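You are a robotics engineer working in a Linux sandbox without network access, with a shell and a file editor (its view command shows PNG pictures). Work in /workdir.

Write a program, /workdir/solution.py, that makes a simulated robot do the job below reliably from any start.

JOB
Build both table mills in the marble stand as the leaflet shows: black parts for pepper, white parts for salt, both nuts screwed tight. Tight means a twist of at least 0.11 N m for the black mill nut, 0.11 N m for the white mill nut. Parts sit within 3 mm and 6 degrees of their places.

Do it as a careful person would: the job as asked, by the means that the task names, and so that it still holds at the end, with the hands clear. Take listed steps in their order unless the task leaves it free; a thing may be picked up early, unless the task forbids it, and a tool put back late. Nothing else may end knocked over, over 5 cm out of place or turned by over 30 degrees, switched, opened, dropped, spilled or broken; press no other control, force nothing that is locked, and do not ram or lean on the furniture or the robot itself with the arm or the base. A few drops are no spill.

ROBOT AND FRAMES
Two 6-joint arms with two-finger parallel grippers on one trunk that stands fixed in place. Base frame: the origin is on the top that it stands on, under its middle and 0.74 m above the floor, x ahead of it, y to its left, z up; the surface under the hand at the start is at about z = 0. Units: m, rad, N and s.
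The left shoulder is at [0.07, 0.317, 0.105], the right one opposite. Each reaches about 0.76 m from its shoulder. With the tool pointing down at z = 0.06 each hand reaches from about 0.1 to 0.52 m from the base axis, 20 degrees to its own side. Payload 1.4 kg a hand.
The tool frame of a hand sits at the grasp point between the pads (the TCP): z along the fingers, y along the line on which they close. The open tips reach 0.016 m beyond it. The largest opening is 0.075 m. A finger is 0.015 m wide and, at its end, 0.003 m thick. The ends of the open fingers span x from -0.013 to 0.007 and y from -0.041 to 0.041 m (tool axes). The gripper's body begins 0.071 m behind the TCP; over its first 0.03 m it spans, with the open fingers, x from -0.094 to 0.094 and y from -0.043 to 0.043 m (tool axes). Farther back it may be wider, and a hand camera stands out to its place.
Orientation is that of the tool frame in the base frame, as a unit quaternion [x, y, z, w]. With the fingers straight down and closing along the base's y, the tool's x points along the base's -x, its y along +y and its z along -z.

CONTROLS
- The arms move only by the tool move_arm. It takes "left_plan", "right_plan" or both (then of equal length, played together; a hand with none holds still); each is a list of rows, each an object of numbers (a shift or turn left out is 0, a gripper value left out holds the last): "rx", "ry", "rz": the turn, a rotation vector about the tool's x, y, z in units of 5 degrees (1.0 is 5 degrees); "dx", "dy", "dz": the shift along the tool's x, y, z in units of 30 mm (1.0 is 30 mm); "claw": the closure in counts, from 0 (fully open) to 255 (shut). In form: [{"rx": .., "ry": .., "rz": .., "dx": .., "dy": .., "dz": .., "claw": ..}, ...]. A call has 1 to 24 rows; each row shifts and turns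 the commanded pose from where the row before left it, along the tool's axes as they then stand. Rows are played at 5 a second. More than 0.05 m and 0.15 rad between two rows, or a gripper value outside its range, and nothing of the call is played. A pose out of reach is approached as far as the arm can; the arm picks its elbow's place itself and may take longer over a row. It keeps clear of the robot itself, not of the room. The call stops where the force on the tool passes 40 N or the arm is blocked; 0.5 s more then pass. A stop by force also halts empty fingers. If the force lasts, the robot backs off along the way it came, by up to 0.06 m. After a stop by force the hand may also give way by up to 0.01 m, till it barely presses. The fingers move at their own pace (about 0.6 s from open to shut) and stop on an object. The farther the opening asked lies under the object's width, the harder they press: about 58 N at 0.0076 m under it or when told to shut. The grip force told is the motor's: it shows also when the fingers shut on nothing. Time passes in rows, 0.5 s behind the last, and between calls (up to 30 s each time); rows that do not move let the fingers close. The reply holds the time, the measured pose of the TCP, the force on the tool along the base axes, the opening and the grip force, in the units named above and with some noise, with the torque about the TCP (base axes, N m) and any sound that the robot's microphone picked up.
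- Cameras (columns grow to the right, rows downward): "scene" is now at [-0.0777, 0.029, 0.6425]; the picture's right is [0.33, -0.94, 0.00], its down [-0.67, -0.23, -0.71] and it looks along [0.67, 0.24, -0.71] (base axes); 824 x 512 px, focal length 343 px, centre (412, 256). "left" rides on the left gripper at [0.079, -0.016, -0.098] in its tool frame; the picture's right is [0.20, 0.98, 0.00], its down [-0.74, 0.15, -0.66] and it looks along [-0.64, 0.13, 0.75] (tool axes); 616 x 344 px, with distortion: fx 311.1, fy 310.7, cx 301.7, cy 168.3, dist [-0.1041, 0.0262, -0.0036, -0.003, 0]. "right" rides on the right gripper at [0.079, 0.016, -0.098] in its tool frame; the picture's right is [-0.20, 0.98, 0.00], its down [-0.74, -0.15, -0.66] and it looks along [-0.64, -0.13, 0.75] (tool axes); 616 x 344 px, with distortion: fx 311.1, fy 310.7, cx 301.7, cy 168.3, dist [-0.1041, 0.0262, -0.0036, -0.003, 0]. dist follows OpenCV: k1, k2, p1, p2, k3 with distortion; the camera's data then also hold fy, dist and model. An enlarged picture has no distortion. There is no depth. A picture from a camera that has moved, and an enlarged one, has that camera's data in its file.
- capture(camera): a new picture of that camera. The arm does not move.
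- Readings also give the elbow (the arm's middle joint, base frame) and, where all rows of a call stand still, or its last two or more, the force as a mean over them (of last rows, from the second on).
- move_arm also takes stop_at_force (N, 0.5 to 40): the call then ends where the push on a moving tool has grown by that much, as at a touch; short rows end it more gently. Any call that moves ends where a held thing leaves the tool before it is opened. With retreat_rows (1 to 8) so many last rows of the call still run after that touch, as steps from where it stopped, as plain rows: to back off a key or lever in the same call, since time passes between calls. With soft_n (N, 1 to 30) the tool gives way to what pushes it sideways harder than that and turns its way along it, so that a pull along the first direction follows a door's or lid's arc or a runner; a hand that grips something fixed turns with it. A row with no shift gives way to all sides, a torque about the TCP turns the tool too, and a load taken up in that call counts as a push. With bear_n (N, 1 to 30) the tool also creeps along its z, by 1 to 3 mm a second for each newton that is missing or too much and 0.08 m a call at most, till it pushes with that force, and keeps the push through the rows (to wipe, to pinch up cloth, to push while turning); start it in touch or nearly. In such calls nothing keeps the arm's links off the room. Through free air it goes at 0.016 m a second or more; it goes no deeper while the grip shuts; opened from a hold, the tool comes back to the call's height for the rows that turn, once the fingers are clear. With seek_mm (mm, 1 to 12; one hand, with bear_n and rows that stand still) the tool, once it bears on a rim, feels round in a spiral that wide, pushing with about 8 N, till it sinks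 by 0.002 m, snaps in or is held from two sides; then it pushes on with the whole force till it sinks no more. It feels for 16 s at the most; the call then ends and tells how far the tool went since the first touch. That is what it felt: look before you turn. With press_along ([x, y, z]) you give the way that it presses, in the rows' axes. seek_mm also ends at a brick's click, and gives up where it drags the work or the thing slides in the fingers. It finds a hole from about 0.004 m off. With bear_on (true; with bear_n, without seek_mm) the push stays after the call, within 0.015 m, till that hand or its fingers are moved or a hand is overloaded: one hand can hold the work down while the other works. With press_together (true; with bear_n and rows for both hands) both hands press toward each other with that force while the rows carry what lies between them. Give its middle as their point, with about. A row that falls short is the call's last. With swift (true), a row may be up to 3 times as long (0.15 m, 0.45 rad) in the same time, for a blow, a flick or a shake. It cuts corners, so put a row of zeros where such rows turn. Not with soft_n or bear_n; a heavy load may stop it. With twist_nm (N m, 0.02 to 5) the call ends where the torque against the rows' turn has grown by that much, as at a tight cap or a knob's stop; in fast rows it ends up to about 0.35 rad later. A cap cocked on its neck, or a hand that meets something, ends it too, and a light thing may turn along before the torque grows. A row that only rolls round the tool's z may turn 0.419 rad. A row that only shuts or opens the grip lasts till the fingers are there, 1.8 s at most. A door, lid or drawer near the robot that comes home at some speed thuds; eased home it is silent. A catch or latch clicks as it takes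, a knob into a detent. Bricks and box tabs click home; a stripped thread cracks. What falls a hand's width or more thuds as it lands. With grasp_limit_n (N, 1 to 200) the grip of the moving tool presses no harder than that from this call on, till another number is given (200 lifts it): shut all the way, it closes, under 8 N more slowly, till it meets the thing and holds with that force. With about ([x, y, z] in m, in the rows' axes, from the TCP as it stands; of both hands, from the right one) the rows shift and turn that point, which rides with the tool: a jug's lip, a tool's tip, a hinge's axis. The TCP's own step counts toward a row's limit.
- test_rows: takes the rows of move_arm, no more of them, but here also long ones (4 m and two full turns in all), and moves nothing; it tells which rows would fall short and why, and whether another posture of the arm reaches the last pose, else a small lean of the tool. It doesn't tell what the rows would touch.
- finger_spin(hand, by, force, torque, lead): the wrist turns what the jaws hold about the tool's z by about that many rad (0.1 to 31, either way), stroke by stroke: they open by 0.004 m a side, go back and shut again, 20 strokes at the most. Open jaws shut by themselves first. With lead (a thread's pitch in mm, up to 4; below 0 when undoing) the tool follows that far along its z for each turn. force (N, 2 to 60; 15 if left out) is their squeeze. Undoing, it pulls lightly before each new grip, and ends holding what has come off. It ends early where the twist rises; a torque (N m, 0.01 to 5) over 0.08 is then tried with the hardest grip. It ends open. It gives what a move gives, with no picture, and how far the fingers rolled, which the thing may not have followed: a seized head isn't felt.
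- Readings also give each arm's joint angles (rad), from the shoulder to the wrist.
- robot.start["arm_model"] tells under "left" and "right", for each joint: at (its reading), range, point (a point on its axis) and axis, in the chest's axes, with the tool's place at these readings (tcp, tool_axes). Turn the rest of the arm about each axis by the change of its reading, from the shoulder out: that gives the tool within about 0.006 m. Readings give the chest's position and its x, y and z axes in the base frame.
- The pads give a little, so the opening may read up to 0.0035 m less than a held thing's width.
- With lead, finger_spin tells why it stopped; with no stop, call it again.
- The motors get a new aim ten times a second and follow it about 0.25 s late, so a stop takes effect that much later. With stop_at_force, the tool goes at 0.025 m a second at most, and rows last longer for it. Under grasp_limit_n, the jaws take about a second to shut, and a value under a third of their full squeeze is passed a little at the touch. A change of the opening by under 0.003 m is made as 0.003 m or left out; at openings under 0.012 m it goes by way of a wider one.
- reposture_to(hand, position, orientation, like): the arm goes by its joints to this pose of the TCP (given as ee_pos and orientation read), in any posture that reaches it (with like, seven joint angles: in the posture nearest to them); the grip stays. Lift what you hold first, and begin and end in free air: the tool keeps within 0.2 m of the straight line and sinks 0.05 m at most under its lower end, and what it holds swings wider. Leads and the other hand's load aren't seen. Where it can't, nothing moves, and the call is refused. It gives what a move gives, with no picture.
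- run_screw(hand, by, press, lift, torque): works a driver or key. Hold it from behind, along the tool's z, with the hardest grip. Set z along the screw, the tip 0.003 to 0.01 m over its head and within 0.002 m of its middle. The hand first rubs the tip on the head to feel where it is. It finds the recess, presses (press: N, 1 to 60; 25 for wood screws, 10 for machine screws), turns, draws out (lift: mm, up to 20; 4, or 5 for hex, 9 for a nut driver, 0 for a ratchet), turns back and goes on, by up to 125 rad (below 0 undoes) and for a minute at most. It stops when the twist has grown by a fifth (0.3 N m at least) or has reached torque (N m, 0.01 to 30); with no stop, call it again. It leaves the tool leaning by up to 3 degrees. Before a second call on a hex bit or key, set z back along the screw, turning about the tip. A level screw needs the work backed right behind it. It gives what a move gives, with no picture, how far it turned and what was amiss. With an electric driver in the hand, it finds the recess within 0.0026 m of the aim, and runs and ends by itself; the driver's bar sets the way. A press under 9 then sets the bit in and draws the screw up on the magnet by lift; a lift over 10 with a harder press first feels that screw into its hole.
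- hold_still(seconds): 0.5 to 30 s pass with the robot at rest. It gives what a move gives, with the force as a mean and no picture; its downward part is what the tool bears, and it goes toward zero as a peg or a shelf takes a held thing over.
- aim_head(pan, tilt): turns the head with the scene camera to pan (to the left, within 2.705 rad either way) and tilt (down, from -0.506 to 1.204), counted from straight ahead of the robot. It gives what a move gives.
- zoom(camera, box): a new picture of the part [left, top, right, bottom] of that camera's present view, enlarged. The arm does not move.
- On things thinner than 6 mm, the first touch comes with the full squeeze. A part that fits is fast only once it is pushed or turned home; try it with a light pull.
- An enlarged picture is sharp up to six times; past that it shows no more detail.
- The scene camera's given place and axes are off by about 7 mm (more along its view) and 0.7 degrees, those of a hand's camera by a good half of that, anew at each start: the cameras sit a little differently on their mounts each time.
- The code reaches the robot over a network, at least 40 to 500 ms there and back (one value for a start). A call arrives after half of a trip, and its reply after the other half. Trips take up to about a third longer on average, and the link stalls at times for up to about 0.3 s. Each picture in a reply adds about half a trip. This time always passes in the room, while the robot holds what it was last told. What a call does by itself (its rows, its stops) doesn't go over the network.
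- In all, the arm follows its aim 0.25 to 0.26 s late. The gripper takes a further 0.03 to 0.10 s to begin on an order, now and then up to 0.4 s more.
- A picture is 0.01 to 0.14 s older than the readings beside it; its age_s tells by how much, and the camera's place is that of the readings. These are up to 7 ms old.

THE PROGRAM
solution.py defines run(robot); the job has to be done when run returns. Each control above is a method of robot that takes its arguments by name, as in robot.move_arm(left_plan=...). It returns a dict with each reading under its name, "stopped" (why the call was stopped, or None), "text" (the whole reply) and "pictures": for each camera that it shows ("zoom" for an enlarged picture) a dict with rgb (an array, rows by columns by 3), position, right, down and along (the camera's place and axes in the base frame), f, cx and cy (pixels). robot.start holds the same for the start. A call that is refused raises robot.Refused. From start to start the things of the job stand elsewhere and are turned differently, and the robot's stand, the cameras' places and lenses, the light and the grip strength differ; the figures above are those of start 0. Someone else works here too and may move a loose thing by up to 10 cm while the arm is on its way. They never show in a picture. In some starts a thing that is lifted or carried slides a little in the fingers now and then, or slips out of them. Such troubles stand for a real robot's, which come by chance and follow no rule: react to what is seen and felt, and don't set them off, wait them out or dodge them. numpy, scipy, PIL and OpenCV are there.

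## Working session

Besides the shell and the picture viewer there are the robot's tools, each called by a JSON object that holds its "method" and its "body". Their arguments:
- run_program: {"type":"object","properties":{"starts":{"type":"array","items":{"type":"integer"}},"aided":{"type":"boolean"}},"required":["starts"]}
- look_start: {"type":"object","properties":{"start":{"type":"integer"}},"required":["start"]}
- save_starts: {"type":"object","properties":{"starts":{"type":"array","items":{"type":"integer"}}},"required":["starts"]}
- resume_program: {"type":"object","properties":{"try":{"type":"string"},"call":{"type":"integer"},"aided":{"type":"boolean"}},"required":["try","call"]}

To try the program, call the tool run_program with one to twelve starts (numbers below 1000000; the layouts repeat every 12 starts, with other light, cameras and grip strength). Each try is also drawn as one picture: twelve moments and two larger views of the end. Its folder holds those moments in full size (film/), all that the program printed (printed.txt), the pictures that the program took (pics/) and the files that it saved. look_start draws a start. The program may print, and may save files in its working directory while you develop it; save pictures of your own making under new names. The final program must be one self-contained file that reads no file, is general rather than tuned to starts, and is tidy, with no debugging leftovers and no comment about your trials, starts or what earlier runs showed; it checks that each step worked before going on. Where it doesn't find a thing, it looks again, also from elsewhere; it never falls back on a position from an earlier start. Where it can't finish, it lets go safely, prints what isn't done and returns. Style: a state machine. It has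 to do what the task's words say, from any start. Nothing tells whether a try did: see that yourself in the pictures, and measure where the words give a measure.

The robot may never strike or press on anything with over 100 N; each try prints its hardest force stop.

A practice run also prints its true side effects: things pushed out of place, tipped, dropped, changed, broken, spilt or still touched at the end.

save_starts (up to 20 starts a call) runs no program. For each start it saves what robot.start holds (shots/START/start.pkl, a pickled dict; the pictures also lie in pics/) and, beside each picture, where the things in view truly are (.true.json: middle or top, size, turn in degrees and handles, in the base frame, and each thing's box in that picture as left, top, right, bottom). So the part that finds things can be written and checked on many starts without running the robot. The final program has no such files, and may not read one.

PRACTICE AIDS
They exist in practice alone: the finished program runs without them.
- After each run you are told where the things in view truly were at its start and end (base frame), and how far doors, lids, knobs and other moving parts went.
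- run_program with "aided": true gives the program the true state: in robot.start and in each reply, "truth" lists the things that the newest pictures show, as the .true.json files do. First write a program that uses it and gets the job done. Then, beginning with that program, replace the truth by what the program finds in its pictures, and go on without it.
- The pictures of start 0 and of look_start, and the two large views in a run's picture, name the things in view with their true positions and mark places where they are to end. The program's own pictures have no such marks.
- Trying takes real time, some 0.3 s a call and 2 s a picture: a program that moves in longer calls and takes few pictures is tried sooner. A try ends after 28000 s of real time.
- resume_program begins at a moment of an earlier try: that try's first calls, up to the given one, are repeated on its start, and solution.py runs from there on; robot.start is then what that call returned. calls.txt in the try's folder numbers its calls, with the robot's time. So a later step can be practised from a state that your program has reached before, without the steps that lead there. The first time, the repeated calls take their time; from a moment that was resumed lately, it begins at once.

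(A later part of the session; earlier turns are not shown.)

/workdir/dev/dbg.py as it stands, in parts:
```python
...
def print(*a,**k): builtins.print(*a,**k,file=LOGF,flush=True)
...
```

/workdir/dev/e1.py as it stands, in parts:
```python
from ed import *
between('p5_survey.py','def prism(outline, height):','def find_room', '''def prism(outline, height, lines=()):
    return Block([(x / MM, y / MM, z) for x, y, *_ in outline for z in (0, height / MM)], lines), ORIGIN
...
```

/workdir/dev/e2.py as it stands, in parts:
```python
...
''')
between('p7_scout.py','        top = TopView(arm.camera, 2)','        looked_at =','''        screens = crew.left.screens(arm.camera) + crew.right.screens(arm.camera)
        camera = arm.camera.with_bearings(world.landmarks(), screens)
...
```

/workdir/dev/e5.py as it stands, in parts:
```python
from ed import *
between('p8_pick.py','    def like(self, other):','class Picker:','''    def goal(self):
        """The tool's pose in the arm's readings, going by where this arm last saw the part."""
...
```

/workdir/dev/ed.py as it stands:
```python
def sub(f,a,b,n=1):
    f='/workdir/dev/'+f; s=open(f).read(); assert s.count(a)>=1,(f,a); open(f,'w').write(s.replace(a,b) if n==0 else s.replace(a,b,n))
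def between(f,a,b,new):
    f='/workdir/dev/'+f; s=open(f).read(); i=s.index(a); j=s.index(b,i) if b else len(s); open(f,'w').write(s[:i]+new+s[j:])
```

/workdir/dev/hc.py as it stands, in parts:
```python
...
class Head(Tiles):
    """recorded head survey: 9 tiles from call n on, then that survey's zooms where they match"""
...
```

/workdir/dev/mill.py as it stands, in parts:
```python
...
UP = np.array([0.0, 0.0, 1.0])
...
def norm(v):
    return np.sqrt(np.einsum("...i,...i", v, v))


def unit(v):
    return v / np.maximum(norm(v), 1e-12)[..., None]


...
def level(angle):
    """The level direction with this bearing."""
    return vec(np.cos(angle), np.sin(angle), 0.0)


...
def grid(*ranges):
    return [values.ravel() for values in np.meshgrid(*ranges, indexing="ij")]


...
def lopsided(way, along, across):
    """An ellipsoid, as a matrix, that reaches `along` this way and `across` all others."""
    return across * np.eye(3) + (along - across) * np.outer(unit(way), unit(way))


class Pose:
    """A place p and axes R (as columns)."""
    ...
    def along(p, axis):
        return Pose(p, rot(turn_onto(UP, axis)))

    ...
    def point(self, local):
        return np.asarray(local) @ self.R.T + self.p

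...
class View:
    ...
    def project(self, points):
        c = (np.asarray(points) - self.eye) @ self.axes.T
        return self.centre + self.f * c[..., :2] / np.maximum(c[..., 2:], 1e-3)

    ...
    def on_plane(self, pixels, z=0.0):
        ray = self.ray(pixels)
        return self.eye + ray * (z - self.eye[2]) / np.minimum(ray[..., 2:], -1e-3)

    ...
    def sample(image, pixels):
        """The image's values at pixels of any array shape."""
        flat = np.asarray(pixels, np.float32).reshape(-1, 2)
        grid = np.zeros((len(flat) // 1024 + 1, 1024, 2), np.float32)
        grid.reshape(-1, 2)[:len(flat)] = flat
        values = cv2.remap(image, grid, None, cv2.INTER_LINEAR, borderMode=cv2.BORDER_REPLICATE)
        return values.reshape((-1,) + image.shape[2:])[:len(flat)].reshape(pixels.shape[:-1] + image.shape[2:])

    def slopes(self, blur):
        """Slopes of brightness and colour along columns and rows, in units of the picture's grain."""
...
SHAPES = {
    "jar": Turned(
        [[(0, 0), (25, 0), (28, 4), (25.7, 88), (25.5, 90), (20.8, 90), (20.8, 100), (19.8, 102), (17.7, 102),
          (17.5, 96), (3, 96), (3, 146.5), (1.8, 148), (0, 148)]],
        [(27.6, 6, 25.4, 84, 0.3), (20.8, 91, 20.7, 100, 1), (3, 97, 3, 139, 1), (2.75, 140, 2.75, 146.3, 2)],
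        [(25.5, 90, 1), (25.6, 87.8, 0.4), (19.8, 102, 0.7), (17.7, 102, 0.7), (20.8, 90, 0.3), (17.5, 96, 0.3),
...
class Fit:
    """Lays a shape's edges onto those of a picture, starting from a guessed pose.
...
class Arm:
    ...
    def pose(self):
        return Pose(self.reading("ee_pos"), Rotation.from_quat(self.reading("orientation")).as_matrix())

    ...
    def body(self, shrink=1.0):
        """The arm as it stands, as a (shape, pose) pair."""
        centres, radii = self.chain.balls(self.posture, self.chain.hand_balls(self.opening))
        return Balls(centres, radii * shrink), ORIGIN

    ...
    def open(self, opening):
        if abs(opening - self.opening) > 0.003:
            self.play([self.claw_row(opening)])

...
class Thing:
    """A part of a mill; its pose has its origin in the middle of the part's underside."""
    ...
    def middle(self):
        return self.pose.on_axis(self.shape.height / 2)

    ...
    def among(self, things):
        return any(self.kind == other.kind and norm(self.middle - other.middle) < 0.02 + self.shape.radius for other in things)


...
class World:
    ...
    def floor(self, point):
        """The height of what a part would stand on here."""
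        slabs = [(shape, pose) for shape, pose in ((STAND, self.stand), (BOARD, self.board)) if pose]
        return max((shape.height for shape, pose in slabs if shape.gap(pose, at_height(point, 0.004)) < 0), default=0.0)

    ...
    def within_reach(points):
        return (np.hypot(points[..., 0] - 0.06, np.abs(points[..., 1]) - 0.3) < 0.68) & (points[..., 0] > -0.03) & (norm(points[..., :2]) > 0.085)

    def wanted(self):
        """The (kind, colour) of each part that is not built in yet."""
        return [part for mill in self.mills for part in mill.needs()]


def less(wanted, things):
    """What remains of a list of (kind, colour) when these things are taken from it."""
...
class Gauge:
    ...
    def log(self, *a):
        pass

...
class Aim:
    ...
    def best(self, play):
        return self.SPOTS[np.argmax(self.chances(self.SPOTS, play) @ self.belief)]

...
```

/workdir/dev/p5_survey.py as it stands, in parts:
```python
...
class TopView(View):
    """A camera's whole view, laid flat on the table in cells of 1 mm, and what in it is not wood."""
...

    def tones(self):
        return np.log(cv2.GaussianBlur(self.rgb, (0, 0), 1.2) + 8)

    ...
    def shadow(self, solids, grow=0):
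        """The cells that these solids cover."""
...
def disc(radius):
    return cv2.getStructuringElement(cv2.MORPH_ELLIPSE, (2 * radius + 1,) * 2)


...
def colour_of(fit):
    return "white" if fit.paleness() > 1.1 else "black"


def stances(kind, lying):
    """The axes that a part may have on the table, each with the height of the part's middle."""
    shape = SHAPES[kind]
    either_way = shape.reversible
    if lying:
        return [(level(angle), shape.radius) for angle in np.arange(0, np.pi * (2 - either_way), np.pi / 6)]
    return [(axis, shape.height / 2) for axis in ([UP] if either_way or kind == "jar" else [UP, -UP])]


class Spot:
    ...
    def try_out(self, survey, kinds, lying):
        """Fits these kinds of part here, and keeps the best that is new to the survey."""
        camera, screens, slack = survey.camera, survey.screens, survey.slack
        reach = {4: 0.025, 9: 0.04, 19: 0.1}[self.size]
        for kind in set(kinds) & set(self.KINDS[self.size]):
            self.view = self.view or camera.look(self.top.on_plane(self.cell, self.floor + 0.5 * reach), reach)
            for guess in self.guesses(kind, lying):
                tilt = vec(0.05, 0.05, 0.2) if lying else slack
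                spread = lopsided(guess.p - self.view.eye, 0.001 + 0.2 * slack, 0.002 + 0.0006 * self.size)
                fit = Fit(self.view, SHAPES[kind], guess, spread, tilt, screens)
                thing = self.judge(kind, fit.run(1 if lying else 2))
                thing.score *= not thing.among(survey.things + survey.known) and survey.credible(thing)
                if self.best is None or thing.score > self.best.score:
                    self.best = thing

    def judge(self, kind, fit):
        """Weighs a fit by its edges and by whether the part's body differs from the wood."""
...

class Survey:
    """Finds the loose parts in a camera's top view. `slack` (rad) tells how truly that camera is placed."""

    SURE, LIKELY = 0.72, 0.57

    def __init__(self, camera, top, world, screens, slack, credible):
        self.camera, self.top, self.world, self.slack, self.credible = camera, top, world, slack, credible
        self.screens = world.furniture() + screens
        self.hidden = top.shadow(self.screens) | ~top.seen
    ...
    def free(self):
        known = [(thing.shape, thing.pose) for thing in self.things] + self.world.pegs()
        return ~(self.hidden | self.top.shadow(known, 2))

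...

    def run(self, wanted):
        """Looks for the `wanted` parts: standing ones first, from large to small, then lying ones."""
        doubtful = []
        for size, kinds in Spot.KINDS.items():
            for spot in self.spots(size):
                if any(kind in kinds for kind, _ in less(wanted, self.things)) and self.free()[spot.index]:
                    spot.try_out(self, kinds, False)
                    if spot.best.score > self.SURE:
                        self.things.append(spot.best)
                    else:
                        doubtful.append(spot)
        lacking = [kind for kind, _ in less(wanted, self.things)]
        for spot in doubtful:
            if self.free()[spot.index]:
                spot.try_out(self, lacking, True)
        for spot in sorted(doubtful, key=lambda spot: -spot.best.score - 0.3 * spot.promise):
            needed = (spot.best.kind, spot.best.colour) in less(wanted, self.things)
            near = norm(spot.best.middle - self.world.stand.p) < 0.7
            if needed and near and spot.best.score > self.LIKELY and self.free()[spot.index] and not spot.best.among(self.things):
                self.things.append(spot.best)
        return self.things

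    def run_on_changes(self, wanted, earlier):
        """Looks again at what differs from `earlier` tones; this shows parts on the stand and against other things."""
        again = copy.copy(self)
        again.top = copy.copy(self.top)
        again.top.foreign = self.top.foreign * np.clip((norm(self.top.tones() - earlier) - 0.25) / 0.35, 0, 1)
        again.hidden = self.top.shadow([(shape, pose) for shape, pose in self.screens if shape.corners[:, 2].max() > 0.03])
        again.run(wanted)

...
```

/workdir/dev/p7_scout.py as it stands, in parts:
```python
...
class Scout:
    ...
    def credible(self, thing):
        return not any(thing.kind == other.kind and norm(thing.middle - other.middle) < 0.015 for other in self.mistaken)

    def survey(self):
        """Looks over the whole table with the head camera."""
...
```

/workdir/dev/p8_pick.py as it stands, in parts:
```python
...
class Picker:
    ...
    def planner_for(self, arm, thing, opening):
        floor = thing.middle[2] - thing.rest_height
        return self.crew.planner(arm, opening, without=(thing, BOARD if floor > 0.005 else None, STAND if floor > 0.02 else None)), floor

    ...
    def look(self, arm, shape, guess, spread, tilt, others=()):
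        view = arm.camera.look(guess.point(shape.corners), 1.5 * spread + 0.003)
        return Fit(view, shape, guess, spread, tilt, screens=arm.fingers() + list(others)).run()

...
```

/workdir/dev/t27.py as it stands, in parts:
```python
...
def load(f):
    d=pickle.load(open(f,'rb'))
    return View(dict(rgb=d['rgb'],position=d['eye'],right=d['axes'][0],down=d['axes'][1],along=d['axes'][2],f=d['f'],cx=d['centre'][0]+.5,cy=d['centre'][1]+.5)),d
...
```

View /tmp/a.png

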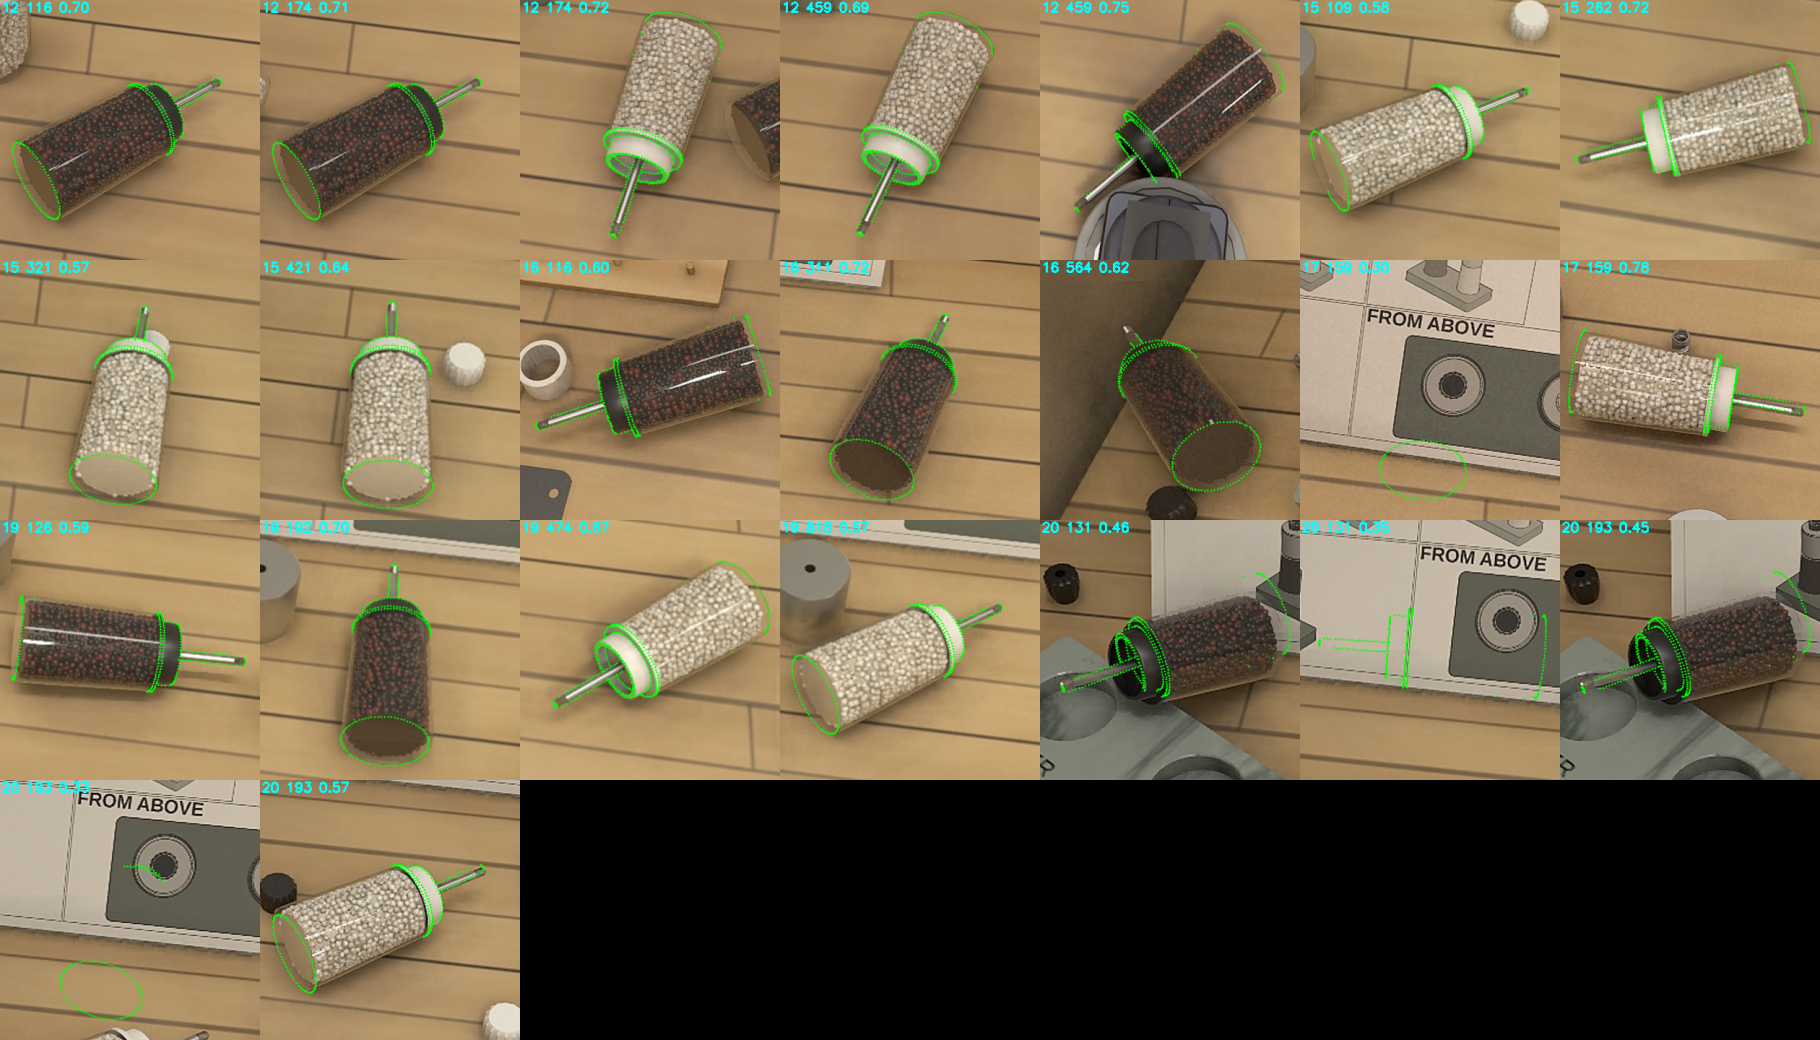

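```bash
cd /workdir/dev; cat > /tmp/e.py <<'E'
from ed import *
sub('p5_survey.py','''    def tones(self):''','''    def speckle(self):
        """How speckled each cell is, as peppercorns and salt are: 0 for wood, about 1 to 3 for those."""
        gx, gy = self.slopes(1.0)
        xx, yy, xy = (cv2.GaussianBlur((a * b).sum(axis=2), (0, 0), 3) for a, b in ((gx, gx), (gy, gy), (gx, gy)))
        least = np.maximum((xx + yy) / 2 - np.hypot((xx - yy) / 2, xy), 1e-6)
        return np.log(np.maximum(least / np.median(least[self.seen & (self.foreign < 0.1)]), 1)) / 2

    def tones(self):''')
sub('p5_survey.py','''    """The axes that a part may have on the table, each with the height of the part's middle."""
    shape = SHAPES[kind]
    either_way = shape.reversible
    if lying:
        return [(level(angle), shape.radius) for angle in np.arange(0, np.pi * (2 - either_way), np.pi / 6)]
    return [(axis, shape.height / 2) for axis in ([UP] if either_way or kind == "jar" else [UP, -UP])]
''','''    """The axes that a part may have on the table, each with the height of its middle; for fallen jars see Filling."""
    shape = SHAPES[kind]
    if lying:
        angles = [] if kind == "jar" else np.arange(0, np.pi * (2 - shape.reversible), np.pi / 6)
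        return [(level(angle), shape.radius) for angle in angles]
    return [(axis, shape.height / 2) for axis in ([UP] if shape.reversible or kind == "jar" else [UP, -UP])]
''')
sub('p5_survey.py','''                thing = self.judge(kind, fit.run(1 if lying else 2))
                thing.score *= not thing.among(survey.things + survey.known) and survey.credible(thing)
                if self.best is None or thing.score > self.best.score:
                    self.best = thing
''','''                self.offer(survey, self.judge(kind, fit.run(1 if lying else 2)))

    def offer(self, survey, thing):
        thing.score *= not thing.among(survey.things + survey.known) and survey.credible(thing)
        if self.best is None or thing.score > self.best.score:
            self.best = thing
''')
sub('p5_survey.py','''class Survey:''','''class Filling(Spot):
    """A speckled patch in a top view that may be the filling of a fallen jar."""

    SHIFTS = np.stack(grid(*[np.arange(-36.0, 37.0, 3.0)] * 2), axis=1)

    def __init__(self, top, cell, floor, speckle):
        super().__init__(top, cell, 19, floor, 1.6)
        self.speckle = np.minimum(speckle / np.median(top.sample(speckle, cell + self.SHIFTS / 4)), 1)

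    def laid(self, angle, pitch):
        """How well the filling of a jar with this axis covers the patch, at best, and that jar's pose."""
        top, axis = self.top, level(angle) * np.cos(pitch) + UP * np.sin(pitch)
        centre = top.on_plane(self.cell, self.floor + 0.028 + 0.04 * abs(pitch))
        side = unit(np.cross(axis, top.eye - centre))
        arc = [0.023 * (np.cross(side, axis) * np.cos(t) + side * np.sin(t)) for t in (-0.8, 0, 0.8)]
        lengths = np.linspace(-0.034, 0.034, 6)
        inside = [axis * z + point for z in lengths for point in arc]
        outside = [axis * z + side * way for z in lengths for way in (-0.034, 0.034)] + [point - axis * 0.055 for point in arc] * 2
        inside, outside = (top.sample(self.speckle, top.project(centre + points) + self.SHIFTS[:, None]) for points in (inside, outside))
        match = inside.mean(axis=1) - 0.6 * outside.mean(axis=1)
        return match.max(), Pose.along(top.on_plane(self.cell + self.SHIFTS[match.argmax()], centre[2]) - axis * 0.045, axis)

    def try_out(self, survey, kinds, lying):
        """Fits a jar that lies level, or is propped up at either end."""
        view = survey.camera.look(self.top.on_plane(self.cell, self.floor + 0.028), 0.12)
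        for pitch in (0.0, 0.3, -0.3):
            laid = sorted((self.laid(angle, pitch) for angle in np.arange(0, 2 * np.pi, np.pi / 36)), key=lambda pair: -pair[0])
            for match, guess in laid[:16]:
                spread = lopsided(guess.p - view.eye, 0.003 + 0.2 * survey.slack, 0.005)
                fit = Fit(view, SHAPES["jar"], guess, spread, 0.08, survey.screens).run(1)
                score = (fit.score + 0.5 * (match - 0.6) - 0.15 * abs(pitch)) * min(1.0, fit.share / 0.5)
                self.offer(survey, Thing("jar", colour_of(fit), fit.pose, score))


class Survey:''')
sub('p5_survey.py','''    def run(self, wanted):
''','''    def fillings(self):
        """The broad speckled patches that nothing explains yet."""
        speckle = self.top.speckle()
        broad = cv2.GaussianBlur(cv2.erode(speckle * (self.free() & ~self.other_job), disc(9)), (0, 0), 8)
        rows, columns = np.nonzero((broad == cv2.dilate(broad, np.ones((81, 81)))) & (broad > 0.4))
        cells = np.c_[columns, rows][np.argsort(-broad[rows, columns])].astype(float)
        return [Filling(self.top, cell, self.world.floor(self.top.on_plane(cell, 0.04)), speckle)
                for cell in cells[self.world.within_reach(self.top.on_plane(cells))][:4]]

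    def run(self, wanted):
''')
sub('p5_survey.py','''        for spot in doubtful:
            if self.free()[spot.index]:
''','''        doubtful += [spot for spot in self.fillings() if self.free()[spot.index]] if "jar" in lacking else []
        for spot in doubtful:
            if self.free()[spot.index]:
''')
sub('p5_survey.py','''        again.top.foreign = self.top.foreign * np.clip((norm(self.top.tones() - earlier) - 0.25) / 0.35, 0, 1)
        again.hidden = self.top.shadow([(shape, pose) for shape, pose in self.screens if shape.corners[:, 2].max() > 0.03])
''','''        change = np.clip((norm(self.top.tones() - earlier) - 0.25) / 0.35, 0, 1)
        again.top.foreign = self.top.foreign * change
        tall = [solid for solid in self.screens if solid[0].corners[:, 2].max() > 0.03 and solid not in self.world.room]
        again.hidden = self.top.shadow(tall) | (cv2.GaussianBlur(change, (0, 0), 4) < 0.15)
''')
sub('p8_pick.py','''        floor = thing.middle[2] - thing.rest_height
''','''        floor = max(thing.pose.point(thing.shape.corners)[:, 2].min(), 0.0)
''')
sub('p7_scout.py','''        return not any(thing.kind == other.kind and norm(thing.middle - other.middle) < 0.015 for other in self.mistaken)''',
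'''        return sum(thing.kind == other.kind and norm(thing.middle - other.middle) < 0.015 for other in self.mistaken) < 2''')
E
python /tmp/e.py 2>&1 || PYTHONPATH=. python /tmp/e.py; sh build.sh; cat > t40.py <<'E'
"""whole head survey offline on the lying jar set"""
from hc import *
from ds import surveys
import time
ot=Filling.try_out
def t(self,*a):
    ot(self,*a); print('      filling',self.best,round(float(self.best.score),2),self.best.middle*1000,self.best.pose.axis)
Filling.try_out=t
for run,n,snap,T,new in pickle.load(open('jars.pkl','rb')):
    if len(sys.argv)>1 and f'{run[9:]}/{n}' not in sys.argv: continue
    job=pickle.load(open(f'../runs/{run}/snap/{snap}.pkl','rb')); cam=Head(run,n,job.crew.head.error); top=TopView(cam,3); w=job.world
    first=np.load(f'../runs/{run}/snap/first.npy').astype(np.float32); t0=time.time()
    s=Survey(cam,top,w,[a.body(.85) for a in job.crew.arms],.01,lambda t:True); print(run,n,[b*1000 for b in T])
    r=s.run(w.wanted()); k=len(r)
    if less(w.wanted(),r): s.run_on_changes(w.wanted(),first)
    print('   ',[(str(x),round(float(x.score),2),x.middle*1000,round(x.pose.axis[2],1),i>=k) for i,x in enumerate(r) if x.kind=='jar' or not x.upright or i>=k],'lack',less(w.wanted(),r),round(time.time()-t0,1))
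E
python t40.py | sed 's/array//g; s/np.float64//g; s/  */ /g'
```

```text
Traceback (most recent call last):
  File "/tmp/e.py", line 1, in <module>
    from ed import *
ModuleNotFoundError: No module named 'ed'
030_start12 116 [([274., -28., 26.])]
 filling black jar 0.77 [272.4 -27.4 31. ] [ 0.7 -0.8 -0. ]
 filling white jar 0.42 [ 321. -198.1 36.1] [ 0.9 0.3 -0.3]
 filling white jar 0.3 [ 449.4 -200.9 21.4] [ 0.4 -0.9 -0.3]
 filling black jar 0.36 [475.1 339.5 33.4] [ 0.7 0.6 -0.3]
 [('white jar', 0.84, ([339.8, 73.8, 74. ]), (1.0), False), ('black jar', 0.77, ([272.4, -27.4, 31. ]), (-0.0), False)] lack [] 15.2
030_start12 174 [([274., -28., 26.]), ([227., 90., 26.])]
 filling white jar 0.82 [229.7 90.8 22.4] [-1. 0.1 -0. ]
 filling black jar 0.78 [274.1 -27.8 28.5] [ 0.7 -0.8 -0. ]
 filling white jar 0.44 [ 320.9 -198.2 36.1] [ 0.9 0.3 -0.3]
 filling black jar 0.32 [ 392.9 -193.5 32.5] [-1. -0. -0.]
 [('white jar', 0.82, ([229.7, 90.8, 22.4]), (-0.0), False), ('black jar', 0.78, ([274.1, -27.8, 28.5]), (-0.0), False)] lack [] 18.9
030_start12 459 [([83., 5., 26.]), ([232., 108., 26.])]
 filling white jar 0.82 [232.9 108.3 25.3] [-1. 0.2 -0. ]
 filling black jar 0.8 [82.1 3.5 28.8] [-0.7 0.7 -0.1]
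 filling white jar 0.46 [ 321. -198.2 36.1] [ 0.9 0.3 -0.3]
 filling white jar 0.3 [ 449.3 -200.9 21.5] [ 0.4 -0.9 -0.3]
 [('white jar', 0.82, ([232.9, 108.3, 25.3]), (-0.0), False), ('black jar', 0.8, ([82.1, 3.5, 28.8]), (-0.1), False)] lack [] 14.1
030_start15 109 [([284.5, -14.7, 28. ])]
 filling white jar 0.69 [283.8 -15. 28.5] [ 0.6 -0.8 -0. ]
 filling white jar 0.36 [ 318.7 -193.1 37.8] [ 0.8 -0.5 -0.3]
 filling white jar 0.31 [ 448.5 -200.6 21. ] [ 0.4 -0.9 -0.3]
 filling black jar 0.35 [301.3 351.8 25.8] [ 0.9 0.3 -0.3]
 [('white jar', 0.69, ([283.8, -15. , 28.5]), (-0.0), False)] lack [('spring', 'steel')] 14.0
030_start15 262 [([158.8, 113.1, 28. ])]
 filling white jar 0.86 [156.7 111.3 29. ] [-0.4 0.9 -0. ]
 filling white jar 0.37 [ 319.2 -193.3 37.4] [ 0.8 -0.5 -0.3]
 filling white jar 0.32 [ 447.8 -200.6 21.9] [ 0.3 -0.9 -0.3]
 filling black jar 0.35 [299.7 351.1 27.9] [ 0.9 0.3 -0.3]
 [('white jar', 0.86, ([156.7, 111.3, 29. ]), (-0.0), False), ('steel spring', 0.65, ([230.9, 426. , 6.3]), (-0.0), False)] lack [] 15.2
030_start15 321 [([355., -63., 26.])]
 filling white jar 0.67 [357.3 -64.1 24.4] [ 1. -0.1 -0. ]
 filling white jar 0.37 [ 359.7 -197.1 54.3] [0.9 0.3 0.3]
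 filling white jar 0.27 [ 448.5 -200.8 20.9] [ 0.4 -0.9 -0.3]
 filling black jar 0.35 [301.3 351.9 25.7] [ 0.9 0.3 -0.3]
 filling white jar 0.67 [357.3 -64.1 24.5] [ 1. -0.1 -0. ]
 [('steel spring', 0.69, ([296.9, 375.3, 6.3]), (0.0), False), ('steel spring', 0.67, ([230.8, 426.2, 6.3]), (0.0), False), ('white jar', 0.67, ([357.3, -64.1, 24.5]), (-0.0), True)] lack [] 23.3
030_start15 421 [([361., -28., 26.])]
 filling white jar 0.71 [361.3 -28.1 27. ] [ 1. 0. -0.]
 filling white jar 0.35 [ 318.8 -193.1 37.9] [ 0.8 -0.5 -0.3]
 filling white jar 0.29 [ 448.5 -200.4 21.1] [ 0.4 -0.9 -0.3]
 filling black jar 0.35 [300.6 351.5 26.6] [ 0.9 0.3 -0.3]
 [('white jar', 0.71, ([361.3, -28.1, 27. ]), (-0.0), False), ('steel spring', 0.65, ([230.9, 425.9, 6.3]), (0.0), False)] lack [] 12.6
030_start16 116 [([147., 159., 26.])]
 filling black jar 0.71 [145.7 158.1 29.9] [-0.4 0.9 -0. ]
 filling white jar 0.48 [ 468. -230.7 24.4] [ 0.4 0.9 -0. ]
 filling white jar 0.37 [ 317.2 -286.7 38.9] [ 0.7 -0.6 -0.3]
 [('white jar', 0.86, ([ 462.3, -208.5, 74. ]), (1.0), False), ('black jar', 0.71, ([145.7, 158.1, 29.9]), (-0.0), False)] lack [] 11.5
030_start16 311 [([ 405., -104., 26.])]
 filling black jar 0.77 [ 404.6 -104.4 26.4] [ 0.9 -0.3 -0. ]
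 filling black jar 0.32 [ 432.9 -263.7 30.8] [ 0.7 -0.7 -0.3]
 filling white jar 0.38 [ 318.3 -287.4 37.6] [ 0.7 -0.6 -0.3]
 [('black jar', 0.77, ([ 404.6, -104.4, 26.4]), (-0.0), False)] lack [] 12.8
030_start16 564 [([365., 483., 26.])]
 [] lack [('cone', 'black')] 8.1
030_start17 159 [([262., 68., 26.])]
 [] lack [] 4.8
030_start19 126 [([331.7, -76.7, 28. ])]
 filling black jar 0.71 [331.1 -76.5 29.3] [ 0.1 -1. -0. ]
 filling black jar 0.39 [ 381.1 -359. 33.6] [ 0.6 -0.7 -0.3]
 filling white jar 0.44 [ 272.3 -381.5 38. ] [ 0.6 -0.8 -0.3]
 filling black jar 0.15 [ 185. -158.6 30.8] [ 0.5 -0.8 -0.1]
 [('white jar', 0.87, ([ 318.9, -202.5, 74. ]), (1.0), False), ('black jar', 0.71, ([331.1, -76.5, 29.3]), (-0.0), False)] lack [] 18.9
030_start19 192 [([369.1, -59. , 28. ])]
 filling black jar 0.77 [371.2 -60.1 25.2] [ 1. 0. -0.]
 filling black jar 0.38 [ 381.1 -358.9 33.7] [ 0.6 -0.7 -0.3]
 filling white jar 0.42 [ 272.9 -382.2 37.1] [ 0.6 -0.8 -0.3]
 filling black jar 0.07 [ 146.3 -136.4 30. ] [ 0.6 -0.7 -0.3]
 [('white jar', 0.88, ([ 318.9, -202.5, 74. ]), (1.0), False), ('black jar', 0.77, ([371.2, -60.1, 25.2]), (-0.0), False)] lack [] 19.0
030_start19 474 [([ 251., -127., 26.])]
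 filling white jar 0.8 [ 251.4 -127.1 25.6] [-0.6 0.8 -0. ]
 filling black jar 0.39 [ 381.9 -359.2 32.8] [ 0.6 -0.8 -0.3]
 filling white jar 0.45 [ 272.7 -382.2 37.2] [ 0.6 -0.8 -0.3]
 filling black jar 0.31 [ 190.9 -138.7 46.3] [ 1. -0. 0.3]
 [('white jar', 0.8, ([ 251.4, -127.1, 25.6]), (-0.0), False)] lack [] 17.2
030_start19 818 [([369., -39., 26.])]
 filling white jar 0.65 [367.2 -39.1 27.6] [ 0.6 -0.8 -0. ]
 filling black jar 0.39 [ 382.1 -359.3 32.6] [ 0.6 -0.8 -0.3]
 filling white jar 0.44 [ 272.8 -382.1 37.1] [ 0.6 -0.8 -0.3]
 filling black jar 0.1 [ 145.4 -141. 31.6] [ 0.6 -0.7 -0.3]
 [('white jar', 0.65, ([367.2, -39.1, 27.6]), (-0.0), False)] lack [] 18.3
030_start20 131 [([474., 244., 49.])]
 filling black jar 0.39 [ 428.8 -310.8 31.5] [ 0.7 -0.6 -0.3]
 filling black jar 0.39 [ 319.1 -340.2 35.6] [ 0.9 0.2 -0.3]
 filling black jar 0.73 [476.9 245.3 45.1] [-0.7 0.6 0.3]
 filling black jar 0.25 [243.2 78.5 22.5] [ 1. -0.2 -0. ]
 [('white jar', 0.91, ([146.7, -13.4, 74. ]), (1.0), False), ('black jar', 0.73, ([476.9, 245.3, 45.1]), (0.3), False), ('steel spring', 0.62, ([268.8, 62.2, 6.3]), (0.0), False)] lack [] 18.7
030_start20 193 [([474., 244., 49.]), ([394., 23., 26.])]
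 filling white jar 0.67 [391.9 22.8 27.5] [ 0.6 -0.8 -0. ]
 filling black jar 0.38 [ 432. -311.7 29.2] [ 0.6 -0.7 -0.3]
 filling black jar 0.39 [ 340.8 -314. 26. ] [ 0.5 -0.8 -0.4]
 filling black jar 0.73 [478.1 245.8 43.9] [-0.7 0.6 0.3]
 [('steel spring', 0.67, ([265.9, 71.7, 6.3]), (-0.0), False), ('black jar', 0.73, ([478.1, 245.8, 43.9]), (0.3), False), ('white jar', 0.67, ([391.9, 22.8, 27.5]), (-0.0), False)] lack [] 18.3
```

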